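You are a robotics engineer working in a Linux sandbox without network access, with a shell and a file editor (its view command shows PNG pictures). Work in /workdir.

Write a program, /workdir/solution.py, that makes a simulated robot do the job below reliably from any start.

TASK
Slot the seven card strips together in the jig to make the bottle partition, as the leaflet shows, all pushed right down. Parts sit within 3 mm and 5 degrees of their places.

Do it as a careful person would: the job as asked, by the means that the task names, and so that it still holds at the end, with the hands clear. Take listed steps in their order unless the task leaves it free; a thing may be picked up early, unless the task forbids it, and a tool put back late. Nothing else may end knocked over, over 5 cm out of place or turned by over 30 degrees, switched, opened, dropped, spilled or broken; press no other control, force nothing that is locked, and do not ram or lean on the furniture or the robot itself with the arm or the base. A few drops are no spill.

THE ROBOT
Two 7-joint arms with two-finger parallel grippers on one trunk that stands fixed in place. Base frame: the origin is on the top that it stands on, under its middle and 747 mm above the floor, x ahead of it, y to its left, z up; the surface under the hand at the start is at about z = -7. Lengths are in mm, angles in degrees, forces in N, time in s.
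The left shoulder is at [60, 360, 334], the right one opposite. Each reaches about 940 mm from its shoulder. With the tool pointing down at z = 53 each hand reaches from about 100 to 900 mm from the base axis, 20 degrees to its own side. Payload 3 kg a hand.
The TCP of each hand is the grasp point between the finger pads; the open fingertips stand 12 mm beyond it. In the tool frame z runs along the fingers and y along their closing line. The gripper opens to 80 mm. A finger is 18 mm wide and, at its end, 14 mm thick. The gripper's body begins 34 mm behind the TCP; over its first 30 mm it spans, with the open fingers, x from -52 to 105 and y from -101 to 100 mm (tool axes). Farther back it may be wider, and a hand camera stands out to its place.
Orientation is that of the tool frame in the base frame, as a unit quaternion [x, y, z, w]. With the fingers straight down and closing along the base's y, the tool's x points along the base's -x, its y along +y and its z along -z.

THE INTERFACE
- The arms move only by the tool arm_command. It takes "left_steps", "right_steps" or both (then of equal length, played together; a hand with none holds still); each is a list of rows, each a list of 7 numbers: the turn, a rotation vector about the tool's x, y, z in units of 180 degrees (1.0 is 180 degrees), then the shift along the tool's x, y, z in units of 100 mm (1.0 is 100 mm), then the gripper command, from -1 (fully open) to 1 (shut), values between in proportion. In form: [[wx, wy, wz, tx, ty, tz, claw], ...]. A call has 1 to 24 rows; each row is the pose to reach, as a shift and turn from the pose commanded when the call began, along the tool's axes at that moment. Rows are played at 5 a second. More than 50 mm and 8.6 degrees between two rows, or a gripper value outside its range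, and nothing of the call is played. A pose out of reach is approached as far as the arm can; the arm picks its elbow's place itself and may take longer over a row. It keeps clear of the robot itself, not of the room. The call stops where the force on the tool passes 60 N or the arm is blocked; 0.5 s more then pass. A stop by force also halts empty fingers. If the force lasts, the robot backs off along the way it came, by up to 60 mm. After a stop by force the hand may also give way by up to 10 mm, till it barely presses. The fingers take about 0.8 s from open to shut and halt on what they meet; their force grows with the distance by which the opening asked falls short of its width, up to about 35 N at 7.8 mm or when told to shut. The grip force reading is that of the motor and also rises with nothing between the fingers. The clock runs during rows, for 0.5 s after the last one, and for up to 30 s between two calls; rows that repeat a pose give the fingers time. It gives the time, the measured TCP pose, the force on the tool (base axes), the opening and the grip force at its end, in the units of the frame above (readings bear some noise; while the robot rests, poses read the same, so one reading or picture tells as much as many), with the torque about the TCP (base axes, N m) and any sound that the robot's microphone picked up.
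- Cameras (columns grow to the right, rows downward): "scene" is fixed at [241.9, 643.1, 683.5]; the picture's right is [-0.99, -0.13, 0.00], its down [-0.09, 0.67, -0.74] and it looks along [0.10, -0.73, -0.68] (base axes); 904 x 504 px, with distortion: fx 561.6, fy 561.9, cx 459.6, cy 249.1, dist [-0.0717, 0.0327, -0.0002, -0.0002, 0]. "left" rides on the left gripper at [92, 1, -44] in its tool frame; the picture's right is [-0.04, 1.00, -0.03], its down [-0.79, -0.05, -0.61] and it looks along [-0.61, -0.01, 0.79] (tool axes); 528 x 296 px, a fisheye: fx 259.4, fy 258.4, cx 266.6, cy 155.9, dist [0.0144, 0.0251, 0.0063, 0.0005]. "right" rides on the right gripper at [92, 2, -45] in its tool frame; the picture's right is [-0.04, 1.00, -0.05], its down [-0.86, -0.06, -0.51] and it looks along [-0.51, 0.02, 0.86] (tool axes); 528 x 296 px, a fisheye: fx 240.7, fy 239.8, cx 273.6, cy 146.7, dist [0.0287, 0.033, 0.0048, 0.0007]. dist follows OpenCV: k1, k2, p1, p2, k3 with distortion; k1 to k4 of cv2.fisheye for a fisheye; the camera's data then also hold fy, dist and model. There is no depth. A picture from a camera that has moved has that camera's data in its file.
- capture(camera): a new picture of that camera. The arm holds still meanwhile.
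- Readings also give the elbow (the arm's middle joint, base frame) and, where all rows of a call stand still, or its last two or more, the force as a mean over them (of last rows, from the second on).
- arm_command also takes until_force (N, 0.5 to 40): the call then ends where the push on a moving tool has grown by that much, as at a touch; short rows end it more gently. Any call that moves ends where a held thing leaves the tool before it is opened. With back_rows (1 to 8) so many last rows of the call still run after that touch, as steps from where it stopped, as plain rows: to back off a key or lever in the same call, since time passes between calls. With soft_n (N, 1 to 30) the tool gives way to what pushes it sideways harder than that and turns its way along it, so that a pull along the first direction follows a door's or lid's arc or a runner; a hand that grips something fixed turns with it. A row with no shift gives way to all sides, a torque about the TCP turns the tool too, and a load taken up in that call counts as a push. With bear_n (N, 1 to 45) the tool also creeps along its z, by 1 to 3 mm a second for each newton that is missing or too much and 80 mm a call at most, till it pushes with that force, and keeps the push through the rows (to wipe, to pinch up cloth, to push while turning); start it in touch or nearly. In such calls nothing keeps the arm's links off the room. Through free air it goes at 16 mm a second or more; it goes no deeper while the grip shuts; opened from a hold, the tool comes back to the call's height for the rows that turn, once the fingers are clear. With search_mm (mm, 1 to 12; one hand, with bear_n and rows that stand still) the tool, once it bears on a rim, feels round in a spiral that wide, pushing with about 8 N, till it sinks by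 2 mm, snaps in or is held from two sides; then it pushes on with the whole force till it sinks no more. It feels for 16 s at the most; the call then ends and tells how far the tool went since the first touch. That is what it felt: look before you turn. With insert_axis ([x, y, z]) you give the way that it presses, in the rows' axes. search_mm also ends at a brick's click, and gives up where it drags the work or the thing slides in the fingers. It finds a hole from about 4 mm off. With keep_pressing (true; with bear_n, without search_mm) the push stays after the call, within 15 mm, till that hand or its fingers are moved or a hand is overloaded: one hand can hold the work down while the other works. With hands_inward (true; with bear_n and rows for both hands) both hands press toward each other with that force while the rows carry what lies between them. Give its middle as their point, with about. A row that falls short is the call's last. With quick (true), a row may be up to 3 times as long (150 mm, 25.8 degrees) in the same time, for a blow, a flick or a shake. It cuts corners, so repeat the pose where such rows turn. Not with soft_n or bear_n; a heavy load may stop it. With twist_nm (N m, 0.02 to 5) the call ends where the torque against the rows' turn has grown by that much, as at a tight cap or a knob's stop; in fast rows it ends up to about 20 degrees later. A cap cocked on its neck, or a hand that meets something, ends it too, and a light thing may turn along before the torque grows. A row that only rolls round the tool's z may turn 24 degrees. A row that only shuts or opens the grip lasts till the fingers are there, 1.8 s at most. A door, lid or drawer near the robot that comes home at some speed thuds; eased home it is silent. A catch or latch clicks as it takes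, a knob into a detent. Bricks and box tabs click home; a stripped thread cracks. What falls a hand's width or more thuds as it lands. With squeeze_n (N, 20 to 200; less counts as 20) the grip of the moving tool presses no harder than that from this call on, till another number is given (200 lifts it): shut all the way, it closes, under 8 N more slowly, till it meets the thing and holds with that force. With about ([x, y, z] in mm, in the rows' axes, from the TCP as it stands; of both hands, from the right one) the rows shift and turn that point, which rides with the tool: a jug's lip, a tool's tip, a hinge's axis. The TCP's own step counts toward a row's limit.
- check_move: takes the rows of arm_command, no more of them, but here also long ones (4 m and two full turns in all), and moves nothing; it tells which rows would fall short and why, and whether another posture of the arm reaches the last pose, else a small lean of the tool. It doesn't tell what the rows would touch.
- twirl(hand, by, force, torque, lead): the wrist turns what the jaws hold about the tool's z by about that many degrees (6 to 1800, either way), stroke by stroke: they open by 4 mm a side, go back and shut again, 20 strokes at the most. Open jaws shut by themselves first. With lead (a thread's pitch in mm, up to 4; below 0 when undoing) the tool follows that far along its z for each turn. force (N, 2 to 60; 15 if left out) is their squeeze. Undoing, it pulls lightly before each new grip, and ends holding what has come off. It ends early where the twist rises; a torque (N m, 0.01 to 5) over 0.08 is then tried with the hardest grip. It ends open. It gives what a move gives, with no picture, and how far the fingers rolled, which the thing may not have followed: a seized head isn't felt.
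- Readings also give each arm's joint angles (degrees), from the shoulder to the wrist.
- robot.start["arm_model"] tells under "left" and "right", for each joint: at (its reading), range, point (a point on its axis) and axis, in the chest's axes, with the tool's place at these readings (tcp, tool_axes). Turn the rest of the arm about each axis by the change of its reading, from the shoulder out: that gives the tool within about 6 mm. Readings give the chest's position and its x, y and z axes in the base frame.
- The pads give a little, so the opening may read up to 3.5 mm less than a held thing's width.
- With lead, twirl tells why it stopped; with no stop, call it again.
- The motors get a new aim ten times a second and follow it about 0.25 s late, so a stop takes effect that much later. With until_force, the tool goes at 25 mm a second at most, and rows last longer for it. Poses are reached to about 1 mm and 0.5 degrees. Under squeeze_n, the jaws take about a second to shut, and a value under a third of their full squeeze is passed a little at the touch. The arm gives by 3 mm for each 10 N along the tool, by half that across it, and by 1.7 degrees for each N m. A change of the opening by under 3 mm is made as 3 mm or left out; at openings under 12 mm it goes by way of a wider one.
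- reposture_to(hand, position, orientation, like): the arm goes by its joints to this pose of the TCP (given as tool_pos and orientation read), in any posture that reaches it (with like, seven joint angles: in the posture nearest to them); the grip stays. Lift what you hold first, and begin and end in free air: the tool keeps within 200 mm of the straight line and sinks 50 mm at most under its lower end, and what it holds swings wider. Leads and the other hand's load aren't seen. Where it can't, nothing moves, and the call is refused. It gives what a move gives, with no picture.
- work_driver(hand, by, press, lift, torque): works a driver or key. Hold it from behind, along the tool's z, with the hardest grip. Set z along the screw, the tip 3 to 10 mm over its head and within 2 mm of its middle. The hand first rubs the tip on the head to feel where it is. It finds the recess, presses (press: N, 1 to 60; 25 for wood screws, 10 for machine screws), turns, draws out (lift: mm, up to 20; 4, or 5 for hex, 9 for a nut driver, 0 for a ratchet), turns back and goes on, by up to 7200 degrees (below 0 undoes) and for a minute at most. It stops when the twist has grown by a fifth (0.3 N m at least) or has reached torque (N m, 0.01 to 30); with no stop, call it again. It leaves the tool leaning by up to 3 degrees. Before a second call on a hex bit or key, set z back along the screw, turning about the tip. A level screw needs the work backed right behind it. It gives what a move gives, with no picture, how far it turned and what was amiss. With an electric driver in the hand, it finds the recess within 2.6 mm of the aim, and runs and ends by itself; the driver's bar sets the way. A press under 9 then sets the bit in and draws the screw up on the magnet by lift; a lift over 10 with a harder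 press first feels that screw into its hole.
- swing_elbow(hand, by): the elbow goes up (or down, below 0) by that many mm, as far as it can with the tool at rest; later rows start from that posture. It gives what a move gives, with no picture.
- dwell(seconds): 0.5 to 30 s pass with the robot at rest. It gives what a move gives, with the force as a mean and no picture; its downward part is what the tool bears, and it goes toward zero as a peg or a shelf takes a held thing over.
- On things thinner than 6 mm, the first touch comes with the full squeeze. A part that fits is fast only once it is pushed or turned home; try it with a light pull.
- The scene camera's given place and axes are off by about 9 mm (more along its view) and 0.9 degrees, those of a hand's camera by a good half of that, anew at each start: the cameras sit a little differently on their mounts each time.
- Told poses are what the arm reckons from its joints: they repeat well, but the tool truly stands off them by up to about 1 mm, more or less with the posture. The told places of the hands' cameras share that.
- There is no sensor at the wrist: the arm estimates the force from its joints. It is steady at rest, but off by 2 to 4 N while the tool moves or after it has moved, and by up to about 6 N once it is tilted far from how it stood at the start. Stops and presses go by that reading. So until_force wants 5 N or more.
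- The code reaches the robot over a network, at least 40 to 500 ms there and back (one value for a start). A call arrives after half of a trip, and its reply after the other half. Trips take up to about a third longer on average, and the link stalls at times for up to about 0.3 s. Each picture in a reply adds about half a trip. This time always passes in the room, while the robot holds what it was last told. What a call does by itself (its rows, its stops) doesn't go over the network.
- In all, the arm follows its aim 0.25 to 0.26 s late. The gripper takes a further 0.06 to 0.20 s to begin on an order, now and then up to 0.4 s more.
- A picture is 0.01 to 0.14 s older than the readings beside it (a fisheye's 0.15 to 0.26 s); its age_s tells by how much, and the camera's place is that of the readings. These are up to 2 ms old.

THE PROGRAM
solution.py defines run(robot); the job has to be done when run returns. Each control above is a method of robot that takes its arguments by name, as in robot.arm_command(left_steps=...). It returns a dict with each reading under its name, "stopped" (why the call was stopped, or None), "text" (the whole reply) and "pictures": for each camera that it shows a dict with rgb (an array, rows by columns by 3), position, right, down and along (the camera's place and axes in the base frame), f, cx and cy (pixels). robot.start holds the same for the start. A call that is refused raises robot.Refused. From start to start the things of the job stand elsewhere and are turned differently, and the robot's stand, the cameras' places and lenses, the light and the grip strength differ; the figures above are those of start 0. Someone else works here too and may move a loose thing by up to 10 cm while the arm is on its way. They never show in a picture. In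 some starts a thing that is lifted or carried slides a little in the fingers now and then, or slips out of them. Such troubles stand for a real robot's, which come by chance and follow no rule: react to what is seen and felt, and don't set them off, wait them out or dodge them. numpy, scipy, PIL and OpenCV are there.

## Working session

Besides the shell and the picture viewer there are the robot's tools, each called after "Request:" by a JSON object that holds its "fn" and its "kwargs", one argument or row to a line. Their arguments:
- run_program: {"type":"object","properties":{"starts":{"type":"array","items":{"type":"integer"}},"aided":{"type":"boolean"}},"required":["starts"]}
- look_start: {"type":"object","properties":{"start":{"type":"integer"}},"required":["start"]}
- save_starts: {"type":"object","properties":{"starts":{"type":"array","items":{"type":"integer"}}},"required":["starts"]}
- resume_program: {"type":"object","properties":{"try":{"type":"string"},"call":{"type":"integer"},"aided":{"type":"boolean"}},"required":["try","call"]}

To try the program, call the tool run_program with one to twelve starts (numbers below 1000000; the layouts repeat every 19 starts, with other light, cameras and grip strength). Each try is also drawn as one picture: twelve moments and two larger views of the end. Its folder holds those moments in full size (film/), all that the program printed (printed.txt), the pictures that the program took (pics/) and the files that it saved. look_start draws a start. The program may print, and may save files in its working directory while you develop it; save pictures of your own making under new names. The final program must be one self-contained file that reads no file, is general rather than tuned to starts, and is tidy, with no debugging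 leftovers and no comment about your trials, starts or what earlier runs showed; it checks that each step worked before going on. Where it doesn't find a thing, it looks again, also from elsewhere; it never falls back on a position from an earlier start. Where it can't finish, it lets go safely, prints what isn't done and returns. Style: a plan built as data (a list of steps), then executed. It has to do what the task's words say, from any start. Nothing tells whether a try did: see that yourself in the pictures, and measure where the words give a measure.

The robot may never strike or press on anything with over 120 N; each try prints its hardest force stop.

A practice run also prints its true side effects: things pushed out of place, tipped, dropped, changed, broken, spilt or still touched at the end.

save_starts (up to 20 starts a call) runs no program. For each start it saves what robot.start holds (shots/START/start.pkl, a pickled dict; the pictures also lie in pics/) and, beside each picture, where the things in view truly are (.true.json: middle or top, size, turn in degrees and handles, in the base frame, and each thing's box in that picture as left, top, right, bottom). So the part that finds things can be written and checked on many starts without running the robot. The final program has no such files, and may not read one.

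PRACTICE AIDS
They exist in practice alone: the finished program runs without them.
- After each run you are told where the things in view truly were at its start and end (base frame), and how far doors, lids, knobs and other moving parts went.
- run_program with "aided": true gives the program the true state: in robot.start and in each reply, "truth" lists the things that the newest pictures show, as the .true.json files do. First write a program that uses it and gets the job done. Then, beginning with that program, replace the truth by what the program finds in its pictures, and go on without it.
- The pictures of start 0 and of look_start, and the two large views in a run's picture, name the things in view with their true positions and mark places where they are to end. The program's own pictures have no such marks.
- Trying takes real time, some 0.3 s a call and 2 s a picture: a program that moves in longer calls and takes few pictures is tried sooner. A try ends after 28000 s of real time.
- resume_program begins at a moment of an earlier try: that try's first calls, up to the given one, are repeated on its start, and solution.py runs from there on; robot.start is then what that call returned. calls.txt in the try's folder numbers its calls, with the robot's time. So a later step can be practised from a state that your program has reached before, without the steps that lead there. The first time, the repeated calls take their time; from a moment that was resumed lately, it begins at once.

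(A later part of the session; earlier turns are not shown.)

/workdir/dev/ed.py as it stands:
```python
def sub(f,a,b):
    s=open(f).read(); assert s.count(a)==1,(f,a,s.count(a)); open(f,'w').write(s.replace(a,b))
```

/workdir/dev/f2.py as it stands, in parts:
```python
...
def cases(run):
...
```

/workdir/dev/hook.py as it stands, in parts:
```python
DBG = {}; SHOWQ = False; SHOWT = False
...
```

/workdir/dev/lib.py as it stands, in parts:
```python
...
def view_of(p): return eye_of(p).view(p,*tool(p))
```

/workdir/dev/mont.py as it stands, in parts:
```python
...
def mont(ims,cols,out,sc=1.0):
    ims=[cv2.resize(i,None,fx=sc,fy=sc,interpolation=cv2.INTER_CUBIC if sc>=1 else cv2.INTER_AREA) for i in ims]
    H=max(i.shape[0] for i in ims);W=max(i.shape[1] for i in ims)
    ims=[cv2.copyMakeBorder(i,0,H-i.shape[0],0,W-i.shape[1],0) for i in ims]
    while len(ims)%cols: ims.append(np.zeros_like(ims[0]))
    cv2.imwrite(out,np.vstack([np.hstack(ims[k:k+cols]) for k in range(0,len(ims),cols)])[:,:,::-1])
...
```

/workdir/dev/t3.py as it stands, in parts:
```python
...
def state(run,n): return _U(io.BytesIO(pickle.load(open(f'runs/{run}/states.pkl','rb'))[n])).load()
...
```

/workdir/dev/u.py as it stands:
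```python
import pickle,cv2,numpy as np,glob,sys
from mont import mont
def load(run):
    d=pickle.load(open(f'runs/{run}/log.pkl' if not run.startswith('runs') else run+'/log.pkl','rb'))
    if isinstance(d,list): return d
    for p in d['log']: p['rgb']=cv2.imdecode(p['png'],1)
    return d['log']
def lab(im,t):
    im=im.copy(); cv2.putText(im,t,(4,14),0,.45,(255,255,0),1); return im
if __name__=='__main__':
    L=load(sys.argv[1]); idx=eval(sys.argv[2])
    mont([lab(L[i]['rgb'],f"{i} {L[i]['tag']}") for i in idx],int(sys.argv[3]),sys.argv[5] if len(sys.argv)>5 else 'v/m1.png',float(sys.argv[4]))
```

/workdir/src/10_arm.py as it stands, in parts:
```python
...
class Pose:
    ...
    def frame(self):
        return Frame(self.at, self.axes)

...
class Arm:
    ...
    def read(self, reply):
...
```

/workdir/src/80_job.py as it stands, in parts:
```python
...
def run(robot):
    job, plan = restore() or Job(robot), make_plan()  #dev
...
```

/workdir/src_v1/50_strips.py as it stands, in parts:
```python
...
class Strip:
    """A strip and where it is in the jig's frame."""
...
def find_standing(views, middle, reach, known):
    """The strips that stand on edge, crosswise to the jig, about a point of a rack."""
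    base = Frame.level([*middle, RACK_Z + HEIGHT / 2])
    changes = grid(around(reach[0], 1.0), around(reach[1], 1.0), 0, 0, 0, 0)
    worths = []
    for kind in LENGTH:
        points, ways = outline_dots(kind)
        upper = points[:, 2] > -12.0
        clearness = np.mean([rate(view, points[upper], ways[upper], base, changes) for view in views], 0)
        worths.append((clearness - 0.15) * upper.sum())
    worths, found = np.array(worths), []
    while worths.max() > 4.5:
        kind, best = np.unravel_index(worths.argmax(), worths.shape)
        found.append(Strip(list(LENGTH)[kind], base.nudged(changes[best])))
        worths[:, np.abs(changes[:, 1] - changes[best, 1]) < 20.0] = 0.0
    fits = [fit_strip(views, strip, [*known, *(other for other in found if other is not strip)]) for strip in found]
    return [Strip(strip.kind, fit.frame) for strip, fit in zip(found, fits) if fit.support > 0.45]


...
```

Request:
{"fn": "run_program", "kwargs": {
  "starts": [119,120,121,130]
}}

```text
start 119: the program ran to its end; ended at 1483 s after 859 calls; force stops 0; side effects: none; picture: runs/062_start119/film.png
truly, at the start (base frame, mm): long strip middle [303.0, -166.0, 28.0], turned 13.0 degrees; long strip middle [305.0, -201.0, 28.0], turned 13.0 degrees; long strip middle [318.0, -232.0, 28.0], turned 13.0 degrees; short strip middle [392.0, -544.0, 28.0], turned 13.0 degrees; short strip middle [399.0, -577.0, 28.0], turned 13.0 degrees; short strip middle [407.0, -610.0, 28.0], turned 13.0 degrees; short strip middle [415.0, -642.0, 28.0], turned 13.0 degrees; spine cloth roll middle [506.0, -112.0, 5.0], turned -117.0 degrees; green swatch middle [351.0, -52.0, 11.0], turned -66.0 degrees; blue swatch middle [331.0, 29.0, 11.0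], turned -77.0 degrees; leaflet middle [595.0, -411.0, 131.0], turned -79.0 degrees; orange swatch middle [335.0, 108.0, 11.0], turned -77.0 degrees; leaflet middle [494.0, 235.0, 131.0], turned -77.0 degrees; purple swatch middle [199.0, -80.0, 11.0], turned -77.0 degrees; red swatch middle [193.0, 82.0, 11.0], turned -70.0 degrees; cream swatch middle [150.0, -24.0, 11.0], turned -54.0 degrees
truly, at the end (base frame, mm): long strip middle [323.0, -193.0, 28.0], turned 13.0 degrees; long strip middle [310.0, -198.0, 39.0], turned 13.0 degrees; long strip middle [321.0, -231.0, 28.0], turned 13.0 degrees; short strip middle [392.0, -544.0, 28.0], turned 13.0 degrees; short strip middle [399.0, -577.0, 28.0], turned 13.0 degrees; short strip middle [407.0, -610.0, 28.0], turned 13.0 degrees; short strip middle [415.0, -642.0, 28.0], turned 13.0 degrees; green swatch middle [351.0, -52.0, 11.0], turned -66.0 degrees; blue swatch middle [331.0, 29.0, 11.0], turned -77.0 degrees; purple swatch middle [199.0, -80.0, 11.0], turned -77.0 degrees; cream swatch middle [150.0, -24.0, 11.0], turned -54.0 degrees; orange swatch middle [335.0, 108.0, 11.0], turned -77.0 degrees; red swatch middle [193.0, 82.0, 11.0], turned -70.0 degrees; spine cloth roll middle [506.0, -112.0, 5.0], turned -117.0 degrees; binding nut middle [58.0, 121.0, -2.0], turned 131.0 degrees; leaflet middle [494.0, 235.0, 131.0], turned -77.0 degrees
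Setback: the right arm was stopped: the held thing left the tool; the commanded pose is now the measured one.
Setback: a long strip no longer stands where it did.
Setback: the right arm was stopped: the held thing left the tool; the commanded pose is now the measured one.
<9,213,31 t43 y179 w18?> lift <-4,201,37 t4 y179 w15?> lift <0,200,37 t5 y179 w12?> <-102,296,9 t43 y179 w4?> <80,-18,49 t126 y-65 w5?> <108,-90,40 t14 y-94 w6?> <-179,57,15 t156 y-103 w4?> <78,-122,45 t113 y-45 w2?> <-163,84,10 t42 y-102 w-1?> <86,-133,39 t139 y-90 w2?> <37,-161,53 t14 y-1 w2?> <14,-216,26 t92 y0 w2?> lift <0,201,36 t6 y179 w16?> lift <-1,201,37 t5 y179 w14?> lift <-1,200,37 t5 y179 w10?> <-101,296,11 t43 y179 w3?> <78,-18,50 t53 y-66 w6?> <3,30,30 t172 y-89 w0?> <-174,79,15 t23 y-103 w5?> <103,-27,20 t134 y-97 w5?> <-164,81,10 t42 y-103 w0?> <9,-216,30 t97 y1 w2?> <35,-156,34 t159 y4 w3?> <12,-219,41 t88 y177 w3?> lift <0,201,36 t5 y178 w15?> lift <0,201,37 t5 y178 w14?> lift <0,201,36 t5 y178 w14?> lift <0,201,36 t5 y178 w15?> lift <86,303,35 t19 y10 w-12?> <-101,296,9 t43 y179 w5?> <84,-16,43 t115 y-49 w4?> <-254,168,-11 t91 y-13 w3?> <90,-93,46 t113 y-88 w1?> <-163,80,14 t42 y-103 w-1?> <87,-118,38 t42 y-91 w4?> <39,-163,60 t17 y-2 w2?> <20,-214,25 t107 y1 w1?> Setback: the right arm was stopped: the held thing left the tool; the commanded pose is now the measured one.
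<-1,202,36 t6 y179 w16?> lift <0,201,37 t4 y179 w14?> lift                         ~~~~~~~~~~~~^^
  File "solution.py", line 958, in picture
    self.play([self.aim])
    ~~~~~~~~~^^^^^^^^^^^^
  File "solution.py", line 204, in play
    reply = self.robot.arm_command(**{f"{self.side}_steps": rows}, **options)
  File "solution.py", line 1668, in call
    if _time.time()-s.t0 > globals().get('LIMIT', 1500): raise KeyError('dev time limit')
                                                         ^^^^^^^^^^^^^^^^^^^^^^^^^^^^^^^^
KeyError: 'dev time limit'

real 1501 cpu 418

start 120: the program ran to its end; ended at 659 s after 379 calls; force stops 0; side effects: none; picture: runs/062_start120/film.png
truly, at the start (base frame, mm): 
truly, at the end (base frame, mm): long strip middle [334.0, -138.0, 37.0], turned -104.0 degrees; long strip middle [262.0, -119.0, 37.0], turned -104.0 degrees; long strip middle [298.0, -128.0, 37.0], turned -104.0 degrees; short strip middle [294.0, -147.0, 37.0], turned -14.0 degrees; short strip middle [312.0, -75.0, 37.0], turned -14.0 degrees; short strip middle [302.0, -111.0, 37.0], turned 166.0 degrees; short strip middle [284.0, -182.0, 37.0], turned -14.0 degrees; title cover middle [367.0, 542.0, 18.0], turned -104.0 degrees; spine cloth roll middle [266.0, -544.0, 10.0], turned -117.0 degrees; cut board pile middle [446.0, -540.0, 18.0], turned -16.0 degrees; binding nut middle [327.0, 418.0, 4.0], turned 128.0 degrees; red swatch middle [351.0, 366.0, 17.0], turned -104.0 degrees; cream swatch middle [311.0, 298.0, 17.0], turned -104.0 degrees
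lL0.3 lR-0.6 lR-0.4 sR-0.1 p0.9,1.1,1.0 sL0.4 p0.5,0.4,0.6 sR-0.2 p0.9,1.0,1.0 sR0.0 p1.3,1.3,1.0 p1.1,1.1,1.0 p1.0,1.0,0.8 The partition is made, with all seven strips right down.
real 1045 cpu 25

start 121: the program ran to its end; ended at 772 s after 403 calls; force stops 0; side effects: none; picture: runs/062_start121/film.png
truly, at the start (base frame, mm): long strip middle [350.0, 207.0, 32.0], turned -8.0 degrees; long strip middle [335.0, 175.0, 32.0], turned -8.0 degrees; long strip middle [330.0, 143.0, 32.0], turned -8.0 degrees; short strip middle [283.0, -177.0, 32.0], turned -8.0 degrees; short strip middle [278.0, -209.0, 32.0], turned -8.0 degrees; short strip middle [274.0, -241.0, 32.0], turned -8.0 degrees; short strip middle [269.0, -274.0, 32.0], turned -8.0 degrees; leaflet middle [565.0, -30.0, 127.0], turned -100.0 degrees; cut board pile middle [489.0, -394.0, 16.0], turned -20.0 degrees; spine cloth roll middle [601.0, 254.0, 9.0], turned -125.0 degrees; green swatch middle [437.0, 303.0, 16.0], turned -98.0 degrees; blue swatch middle [438.0, 380.0, 16.0], turned -98.0 degrees; spine cloth roll middle [315.0, -390.0, 9.0], turned -85.0 degrees; leaflet middle [666.0, 511.0, 127.0], turned -98.0 degrees; orange swatch middle [470.0, 452.0, 16.0], turned -98.0 degrees
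truly, at the end (base frame, mm): long strip middle [270.0, -17.0, 36.0], turned -98.0 degrees; long strip middle [306.0, -22.0, 36.0], turned -98.0 degrees; long strip middle [342.0, -27.0, 36.0], turned -98.0 degrees; short strip middle [309.0, -4.0, 36.0], turned -8.0 degrees; short strip middle [304.0, -40.0, 36.0], turned -8.0 degrees; short strip middle [314.0, 32.0, 36.0], turned -9.0 degrees; short strip middle [298.0, -77.0, 36.0], turned -9.0 degrees; title cover middle [305.0, 652.0, 17.0], turned -98.0 degrees; red swatch middle [298.0, 488.0, 16.0], turned -115.0 degrees; binding nut middle [203.0, 564.0, 3.0], turned 138.0 degrees; cream swatch middle [278.0, 411.0, 16.0], turned -98.0 degrees; orange swatch middle [470.0, 452.0, 16.0], turned -98.0 degrees; spine cloth roll middle [315.0, -390.0, 9.0], turned -85.0 degrees; blue swatch middle [438.0, 380.0, 16.0], turned -98.0 degrees; cut board pile middle [489.0, -394.0, 16.0], turned -20.0 degrees; leaflet middle [666.0, 511.0, 127.0], turned -98.0 degrees
lL0.3 lL0.4 Setback: a long strip slid in the fingers.
lL0.9 Setback: a short strip slid in the fingers.
sR-0.6 p0.1,0.0,0.2 sR-0.1 p-0.0,0.2,0.3 sR0.6 p0.3,0.1,0.3 sR-0.5 p0.2,0.3,0.2 The partition is made, with all seven strips right down.
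real 1067 cpu 29

start 130: the program ran to its end; ended at 681 s after 351 calls; force stops 0; side effects: none; picture: runs/062_start130/film.png
truly, at the start (base frame, mm): long strip middle [272.0, -282.0, 32.0], turned -8.0 degrees; long strip middle [328.0, 103.0, 32.0], turned -8.0 degrees; long strip middle [323.0, 72.0, 32.0], turned -8.0 degrees; short strip middle [333.0, 134.0, 32.0], turned -8.0 degrees; short strip middle [277.0, -251.0, 32.0], turned -8.0 degrees; short strip middle [268.0, -313.0, 32.0], turned -8.0 degrees; short strip middle [263.0, -345.0, 32.0], turned -8.0 degrees; cut board pile middle [496.0, -571.0, 60.0], turned -5.0 degrees; leaflet middle [556.0, -147.0, 136.0], turned -104.0 degrees; spine cloth roll middle [316.0, -513.0, 11.0], turned -126.0 degrees; spine cloth roll middle [625.0, 151.0, 11.0], turned -90.0 degrees; green swatch middle [430.0, 231.0, 17.0], turned -98.0 degrees
truly, at the end (base frame, mm): long strip middle [265.0, -90.0, 36.0], turned 82.0 degrees; long strip middle [299.0, -95.0, 36.0], turned -98.0 degrees; long strip middle [334.0, -100.0, 36.0], turned -98.0 degrees; short strip middle [302.0, -77.0, 36.0], turned -8.0 degrees; short strip middle [297.0, -113.0, 36.0], turned -8.0 degrees; short strip middle [307.0, -43.0, 36.0], turned -8.0 degrees; short strip middle [292.0, -148.0, 36.0], turned -8.0 degrees; cut board pile middle [496.0, -571.0, 60.0], turned -5.0 degrees; spine cloth roll middle [316.0, -513.0, 11.0], turned -126.0 degrees; binding nut middle [236.0, 511.0, 4.0], turned 77.0 degrees; red swatch middle [256.0, 397.0, 17.0], turned -86.0 degrees; orange swatch middle [460.0, 391.0, 17.0], turned -110.0 degrees; cream swatch middle [269.0, 320.0, 17.0], turned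 -78.0 degrees; leaflet middle [657.0, 441.0, 136.0], turned -97.0 degrees; blue swatch middle [430.0, 308.0, 17.0], turned -98.0 degrees
lL-0.0 lL-0.2 lR0.4 sR0.3 p0.5,0.4,0.7 sR0.3 p0.3,0.3,0.4 sR0.2 p0.5,0.5,0.7 sR0.2 p0.1,0.7,0.5 The partition is made, with all seven strips right down.
real 983 cpu 24
```

```bash
cd /workdir && grep -v 'capture\|CHECKP' runs/062_start119/trace.txt | awk '/# plan/{f=1} f' | sed 's/array//g; s/(.short.*//' | awk '{k=$5 $6; z=$7+0; if ($1=="#" || z<112 || /STOP/) print}' | head -48 | cut -c1-150; cat > /tmp/t.py <<'EOF'
exec(open('dev/lib.py').read())
L=[p for p in load('062_start119') if p['tag']=='rack' and p['position'][1]>-400 and p['n']>45]
print([(p['n'],round(p['position'][1])) for p in L])
L=[p for p in load('062_start119') if p['n']>45 and p['tag'] in('rack','strip') and p['position'][1]>-400][:9]
mont([lab((255*(p['rgb']/255)**.7).astype(np.uint8),f"{p['n']} {p['tag']}") for p in L],3,'v/m1.png',1.1)
EOF
python3 /tmp/t.py
```

```text
   # plan long [ -0.18 235.14  24.66] right 0.0 10.0 0 -90 [ 0.4   0.11  0.39  1.03 -0.3  -0.15]
54 t73 arm r [-1.3 233.5 106.3] h-0.1 p9.5 b0.4 F[-0.5 -1.1 0.4] g14.1   
55 t74 arm r [0.3 233.3 69.7] h-0.1 p9.7 b0.4 F[-0.8 -0.2 0.7] g14.1   
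56 t76 arm r [0.2 233.9 41.6] h-0.1 p9.7 b0.3 F[-2.1 0.2 0.8] g14.1 until=10.0  
57 t78 arm r [0.1 233.8 41.3] h-0.1 p9.7 b0.3 F[-2.3 -0.1 0.6] g2.1   
58 t80 arm r [-0.4 233.6 61.9] h-0.2 p9.7 b0.4 F[-1.5 -0.8 -0.5] g2.1   
59 t81 arm r [-1.0 234.0 131.7] h-0.1 p9.7 b0.4 F[-1.9 -1.7 -0.6] g0.0  STOP  the held thing left the tool; the comma 
   # found [
   # found [
   # plan long [  4.   232.79  22.75] right 0.0 10.0 0 -90 [ 0.01 -0.36 -0.27 -0.12  0.    0.1 ]
98 t134 arm r [3.5 227.3 105.4] h0.6 p9.7 b2.9 F[-1.0 -2.9 0.3] g14.1   
99 t136 arm r [3.7 229.6 67.4] h0.7 p9.8 b2.9 F[-1.1 -0.5 1.0] g14.1   
100 t138 arm r [4.1 230.4 39.3] h0.7 p9.8 b2.9 F[-0.9 0.0 2.6] g14.1 until=10.0  
101 t139 arm r [4.4 230.9 39.4] h0.8 p10.1 b3.6 F[-0.8 2.8 3.7] g2.1   
102 t141 arm r [4.2 230.0 59.2] h0.7 p10.1 b3.3 F[-0.3 -0.3 -0.6] g2.1   
104 t143 arm r [12.6 183.7 130.6] h-17.5 p9.8 b2.7 F[-0.9 -0.3 0.8] g0.0  STOP  the held thing left the tool; the comma 
   # found [
   # <9,213,31 t43 y179 w18?>
130 t187 arm r [47.2 200.4 105.2] h-0.2 p0.2 b0.1 F[0.2 -0.0 1.2] g29.4   
131 t191 arm r [46.9 200.9 47.4] h-0.1 p0.2 b0.1 F[-0.3 -0.8 0.9] g29.4 until=8.0  
132 t197 arm r [47.2 202.3 48.4] h-0.1 p0.1 b0.8 F[-1.1 3.2 8.7] g13.2   
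133 t199 arm r [47.8 201.1 74.2] h-0.1 p0.1 b0.2 F[-1.6 -0.0 10.8] g3.6   
134 t200 arm r [47.7 201.2 73.9] h-0.1 p0.2 b0.1 F[-0.5 -0.9 0.8] g3.1 until=8.0 STOP  the force on the tool changed by as muc 
135 t202 arm r [47.8 201.3 73.9] h-0.1 p0.2 b0.1 F[-0.4 -0.8 1.4] g14.3   
136 t203 arm r [48.4 201.4 105.7] h-0.1 p-0.1 b-0.2 F[-0.2 -0.8 0.4] g14.3   
   # found [
   # <-4,201,37 t4 y179 w15?>
163 t248 arm r [-4.7 201.8 104.4] h-1.0 p14.3 b-0.1 F[0.4 0.4 0.7] g15.3   
164 t251 arm r [-4.9 202.1 54.7] h-0.9 p14.5 b-0.1 F[-0.9 0.3 3.0] g15.3 until=8.0  
165 t253 arm r [-5.0 201.8 55.0] h-0.8 p14.4 b-0.3 F[-0.3 -1.8 2.0] g3.6   
166 t255 arm r [-4.5 201.9 80.2] h-0.9 p14.5 b-0.1 F[-2.2 -0.3 0.6] g3.6   
167 t257 arm r [-0.4 200.2 60.8] h0.2 p14.9 b0.2 F[-1.6 -1.6 1.8] g3.6 until=8.0  
168 t259 arm r [-0.4 200.1 55.8] h0.2 p14.9 b0.2 F[-1.3 -1.5 2.8] g3.6 until=8.0 STOP  the force on the tool changed by as muc 
169 t260 arm r [-0.4 200.1 55.8] h0.1 p14.9 b0.2 F[-1.3 -1.5 2.8] g14.5   
170 t262 arm r [-0.7 200.5 105.0] h0.2 p14.9 b0.2 F[-1.2 -0.4 -0.3] g14.5   
   # found [
   # <0,200,37 t5 y179 w12?>
   # <-102,296,9 t43 y179 w4?>
   # <80,-18,49 t126 y-65 w5?>
   # <108,-90,40 t14 y-94 w6?>
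241 t381 arm r [-68.7 176.7 110.3] h69.7 p38.0 b-0.6 F[-2.0 -1.6 3.1] g79.6   
242 t382 arm r [-68.6 176.5 110.3] h69.8 p38.0 b-0.4 F[-1.9 -1.6 3.4] g79.6   
   # <-179,57,15 t156 y-103 w4?>
   # <78,-122,45 t113 y-45 w2?>
265 t425 arm r [-1.5 27.8 110.5] h70.3 p38.0 b0.1 F[-2.3 -1.8 1.3] g79.6   
266 t426 arm r [-1.5 27.9 110.5] h70.1 p38.0 b0.0 F[-2.3 -1.7 0.9] g79.6   
   # <-163,84,10 t42 y-102 w-1?>
   # <86,-133,39 t139 y-90 w2?>
[(47, -320), (69, -78), (72, -320), (88, -77), (91, -320), (114, -78), (117, -320), (146, -77), (149, -320), (180, -77), (183, -321), (321, -76), (324, -320), (354, -77), (357, -321), (387, -77), (390, -321), (529, -77), (532, -322), (562, -76), (565, -321), (595, -78), (598, -320), (628, -78), (631, -320), (661, -77), (664, -320), (794, -77), (797, -320), (827, -77), (830, -321)]
```

View /workdir/v/m1.png

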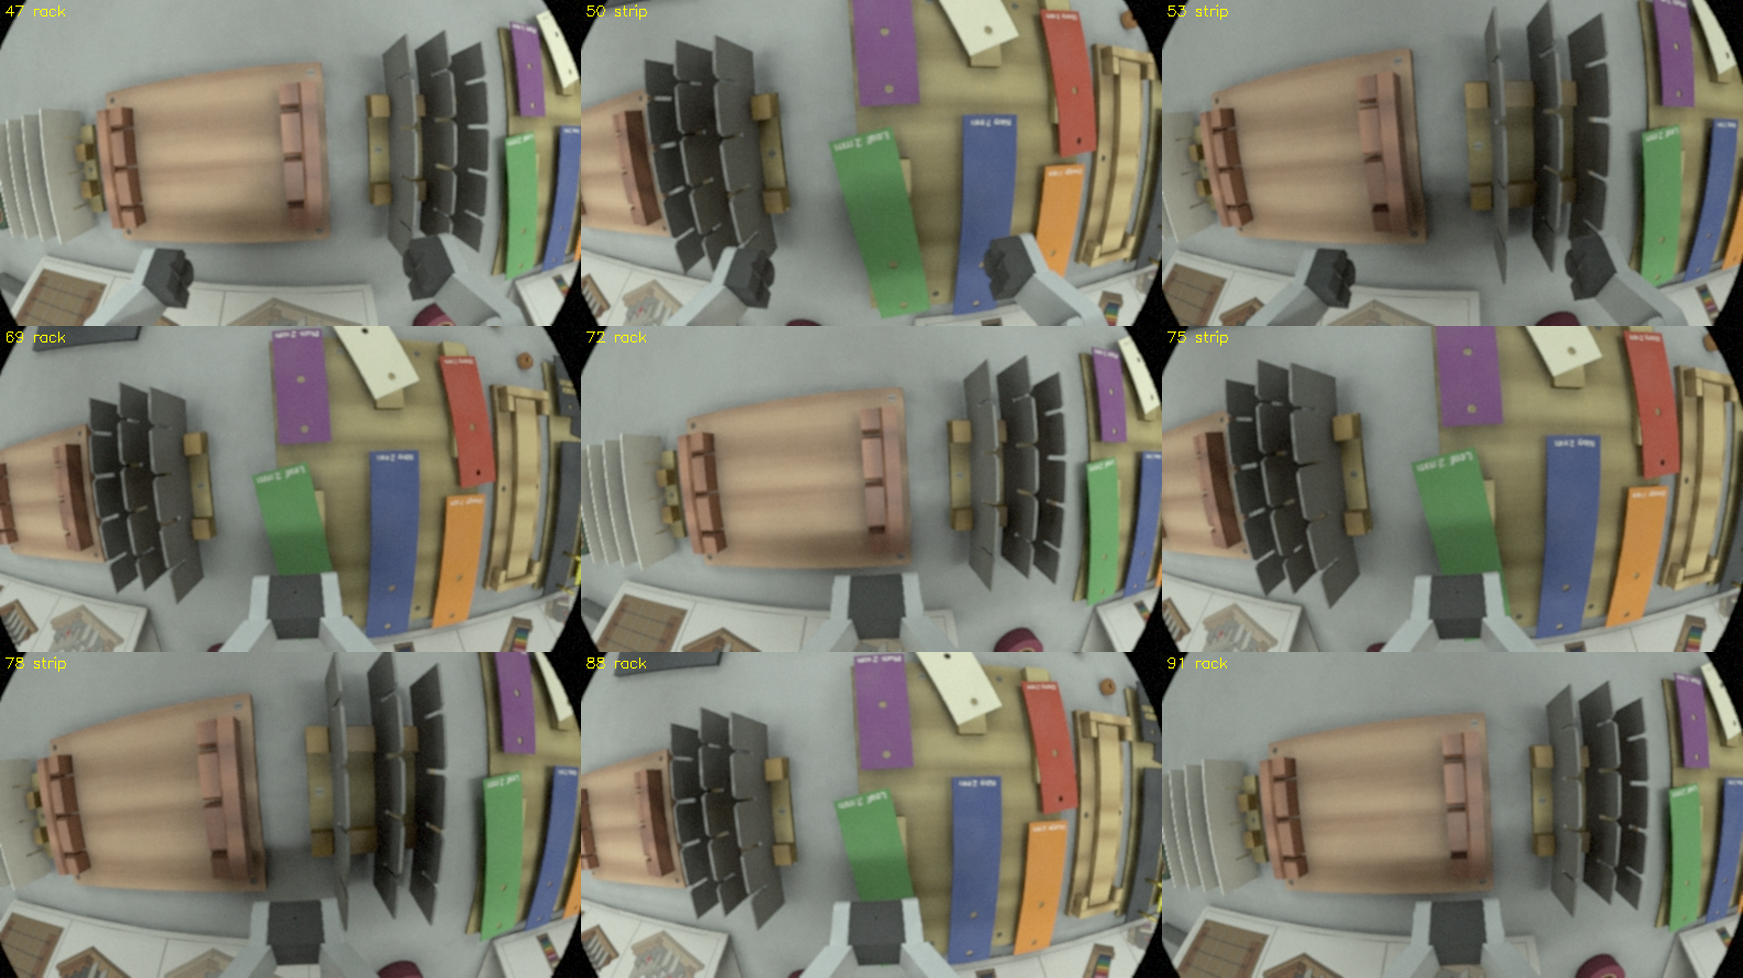

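```bash
cd /workdir && nproc && cat > dev/s1.py <<'EOF'
exec(open('dev/t3.py').read())
from multiprocessing import Pool
cv2.setNumThreads(1)
def one(run):
    L=load(run); S=sorted(pickle.load(open(f'runs/{run}/states.pkl','rb')))
    P=[p for p in L if p['tag'] in('rack','strip')]; out=[]; i=0
    while i<len(P)-1 and len(out)<int(sys.argv[1]):
        a,b=P[i:i+2]
        if a['tag']!=b['tag'] or a['side']!=b['side']: i+=1; continue
        i+=2; job=state(run,max(n for n in S if n<a['n'])); V=[view_of(a),view_of(b)]; y=(V[0].camera.at[1]+V[1].camera.at[1])/2
        DBG['stand']=[]
        if a['tag']=='rack': find_standing(V,(0,207*np.sign(y)),(100,80),job.seated)
        else:
            sl=min(job.slots,key=lambda s:abs(s.at[1]-y)); find_standing(V,sl.at[:2],(45,5),job.seated+[q for q in job.loose if abs(q.frame.at[1]-sl.at[1])>10])
        out.append(('R%d:'%a['n'] if a['tag']=='rack' else '')+','.join('%s%d/%d%s'%(k[0],w,100*s,'@%d,%d'%(*f.at[:2],) if s<.5 else '') for k,w,s,f in DBG['stand']))
    return run[:3]+run[9:]+' '+' '.join(out)
with Pool(4) as p:
    for r in p.imap(one,[r[5:] for g in sys.argv[2:] for r in sorted(glob.glob('runs/'+g))]): print(r)
EOF
python3 - <<'EOF'
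exec(open('/workdir/dev/ed.py').read())
f='/workdir/src/50_strips.py'
sub(f,'''        found.append(Strip(''','''        DBG.setdefault('w', []).append(worths.max())  #dev
        found.append(Strip(''')
sub(f,'''    return [Strip(strip.kind, fit.frame) for strip, fit in zip(found, fits)''','''    DBG['stand'] = [(s.kind, w, f.support, f.frame) for s, w, f in zip(found, DBG.pop('w', []), fits)]  #dev
    return [Strip(strip.kind, fit.frame) for strip, fit in zip(found, fits)''')
EOF
time python3 dev/s1.py 13 '061_*' 062_start119
```

```text
2
061119 R37:s16/53,s15/56,s14/56,s14/64 R44:l24/54,l23/64,l16/62 l16/60 l27/61 l30/56 s16/72 s14/62 s17/70
061120 R68:l22/82,l19/78,s16/88,s13/94 R77:l22/57,s14/50,s12/55 l19/60 l15/69  R144:s15/49@0,203,s12/53 R153:l20/78,s15/88,s11/95  R172:s15/50,s13/54 R181:l19/77,s15/91,s12/95 l14/75 R217:s14/52,s11/53 R226:l21/77,s14/89,s13/95
061121 R66:s16/95,s13/86,s12/83,s11/69 R75:l29/62,l25/67,l24/60 l29/70 l18/75 l26/70 s14/80 s14/75 s14/81 R284: R293:s11/82,s7/46@39,-128,s5/18@35,-198  R305:s11/83,s7/46@38,-128,l5/17@55,-198 R314:
061122 R65:l24/60,s17/63,s16/59,s15/49@0,-231 R74:l24/74,l23/82,s12/89 l16/85 l28/72 l25/76 s17/85 s16/83 l4/16@37,-204 R280: R289:s15/80,s13/67,l5/26@58,-206 s18/88 
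061123 R68:s15/49@0,-227,l14/60,s13/58,s13/59 R77:l28/79,l27/71,s17/93 l19/77 s13/71 R132:l24/57,s15/51,s13/67,s13/56 R141:l29/74,s12/85,s5/30@21,201 l23/74 s7/69 R186:s18/62,s13/67,s11/55,s5/21@7,-196 R195:l29/75,s11/89,s5/30@21,201 l27/75 s12/77 s15/80
061124 R65:l26/78,l24/82,s17/87,s13/92 R74:l21/72,s15/84,s14/91 l13/79 l26/75 l26/76 s14/83 s14/85 s14/84 s14/85
061125 R68:s12/81,s10/78,s10/92,s9/81 R77:l24/79,l20/71,l18/83 l16/75 R103:s14/86,s13/88,s13/94,s11/86 R112:l21/73,l20/72 l21/77 R166:s13/94,s13/86,s12/86,s11/80 R175:l24/76,l21/72,s7/37@21,208 l24/69  s12/81 R262:s13/85,s12/84,s12/93,s11/82 R271:l5/21@40,182,s4/19@21,208
061126 R69:s16/66,s14/55,s14/63,s10/64 R78:l29/83,l28/75,l25/86 l18/70 l26/69 l24/62 s16/83 s15/85 s14/82 s14/84
061127 R65:s16/53,s16/65,s12/63,s11/68 R74:l26/70,l25/66,l20/79 l20/64 l24/61 l17/64 s17/84 R190: R200:s16/54,s16/61,s13/64,s11/66 s12/79 s17/86 s18/86 s11/83 R365:
061128 R67:l22/82,l20/86,s18/92,s14/91 R76:l25/74,s16/93,s15/84 l18/77 s11/84  R144:s16/95,s16/86 R153:l22/79,s16/91,s11/85,l4/36@27,-192  R172:s16/93,s15/87 R181:l22/79,s17/87,s10/84 l13/76 R218:s17/85,s14/91 R227:l22/78,s17/90,s11/86,l4/38@27,-192
061129 R68:l24/85,l24/78,l16/73,s14/83 R77:s16/93,s14/91,s14/88 l20/83 l23/79 l20/75 s14/87 s13/84 s14/84 R306:s15/83 R315:s10/84 s11/86 R333:s10/70 R342:s14/85
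061130 R73:l24/79,s18/93,s18/89,s10/92 R83:l27/76,l26/85,s16/94 l17/85 l25/73 s15/89 R159:s15/87 R168:l27/79,s18/91,s18/87,s10/93 s14/89 R190:s15/85 R199:l26/79,s18/91,s17/87,s10/94 l25/80 s16/84 s14/83
062119 R37:s16/59,s16/55,s14/65,s14/67 R44:l24/65,l24/55,l16/61 l18/62 R62:s16/54,s16/61,s14/65,s14/66 R69:l26/63,l25/55,l22/59 l22/44@3,232 R81:s17/56,s16/55,s14/65,s12/56 R88:l25/67,l25/54,l23/61 l22/45@4,232 R107:s17/62,s16/52,s14/67,s14/55 R114:l25/57,l9/43@-6,197 R139:s17/64,s16/65,s15/66,s13/55 R146:l23/61
real	0m40.019s
user	1m13.735s
sys	0m1.411s
```

```bash
cd /workdir && cat > /tmp/t.py <<'EOF'
exec(open('dev/lib.py').read())
C=pickle.load(open('runs/058_start50/cases.pkl','rb'))
print(C[1]['T'])
EOF
python3 /tmp/t.py; cat dev/x11.py; for r in 061_start126 061_start124 062_start130 061_start129; do echo $r $(grep CHECKPOINT runs/$r/trace.txt | grep 'slot in' | awk '{print $3}'); done; grep CHECKPOINT runs/058_start50/trace.txt | head -12 | awk '{print $3,$4}' | tr '\n' ' '; grep CHECKPOINT runs/058_start52/trace.txt | head -8 | awk '{print $3,$4}' | tr '\n' ' '
```

```text
[{'name': 'long strip', 'centre': [264.0, 59.0, 31.0], 'size': [174.0, 2.0, 56.0], 'yaw': 75.0, 'tilt': 93, 'foot_top_z': [12.0, 49.0], 'at': array([-42.76,  57.73,  19.27])}]

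def quick(job, hand, strip):
    hand.opening = 80.0
    views = hand.looks(strip.frame.at, [(0, 5, 200, 0)])
    plain = [straightened(v, strip.frame.at, job.known) for v in views]
    s = best_nearby(plain, strip)
    return Strip(s.kind, fit_shape(views, STRIPS[s.kind], s.frame, (3, .1, 3, .1, 3, .1), (3, 2, 2), job.known).frame)
def run(robot):
    job = restore(); hand = job.hands[0]
    near, expected, _ = vars(job).pop('again')
    strip = job.search(near, expected)
    for gap, pitch, bank, force, d in [(80,0,0,9,(-22,0)), (80,0,0,4,(0,25)), (80,0,0,20,(0,-25)), (80,12,0,9,(0,25)), (80,-6,0,9,(0,-25)), (0,0,0,9,(0,25)), (0,0,10,9,(0,-25)), (0,12,0,9,(0,25))]:
        hand.opening = gap; J = hand.jig
        p = Pose(J.point(strip.frame.at)+(13+9*np.sin(np.radians(abs(pitch)))+14*np.sin(np.radians(abs(bank))))*UP, J.yaw+(strip.frame.yaw%180-90), pitch, bank)
        hand.touch(p, force); a = hand.aim; D = J.axes @ [*d, 0]
        r = hand.play([a.shifted(D*k) for k in np.linspace(0, 1, 9)], bear_n=force); F = hand.force @ J.axes
        hand.go(hand.aim.raised(25), 10)
        new = quick(job, hand, Strip(strip.kind, Frame.level([d[0]/2, d[1]/2, 0]) @ strip.frame))
        print(gap, pitch, bank, force, d, 'got', ((new.frame.at-strip.frame.at)*J.scale)[:2].round(1), 'yaw %.1f' % (new.frame.yaw-strip.frame.yaw), F.round(1), r or '')
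        strip = new
061_start126 81 112 138 173 214 270 314
061_start124 77 104 130 165 206 259 306
062_start130 85 111 137 175 212 261 299
061_start129 80 107 133 170 212 291 303 330 387
0 find 65 find 80 slot 99 slot 114 search 142 search 142 slot 156 slot 171 search 201 slot 215 slot 230 search 0 find 63 find 78 slot 91 slot 106 search 129 search 161 search 193 search 
```

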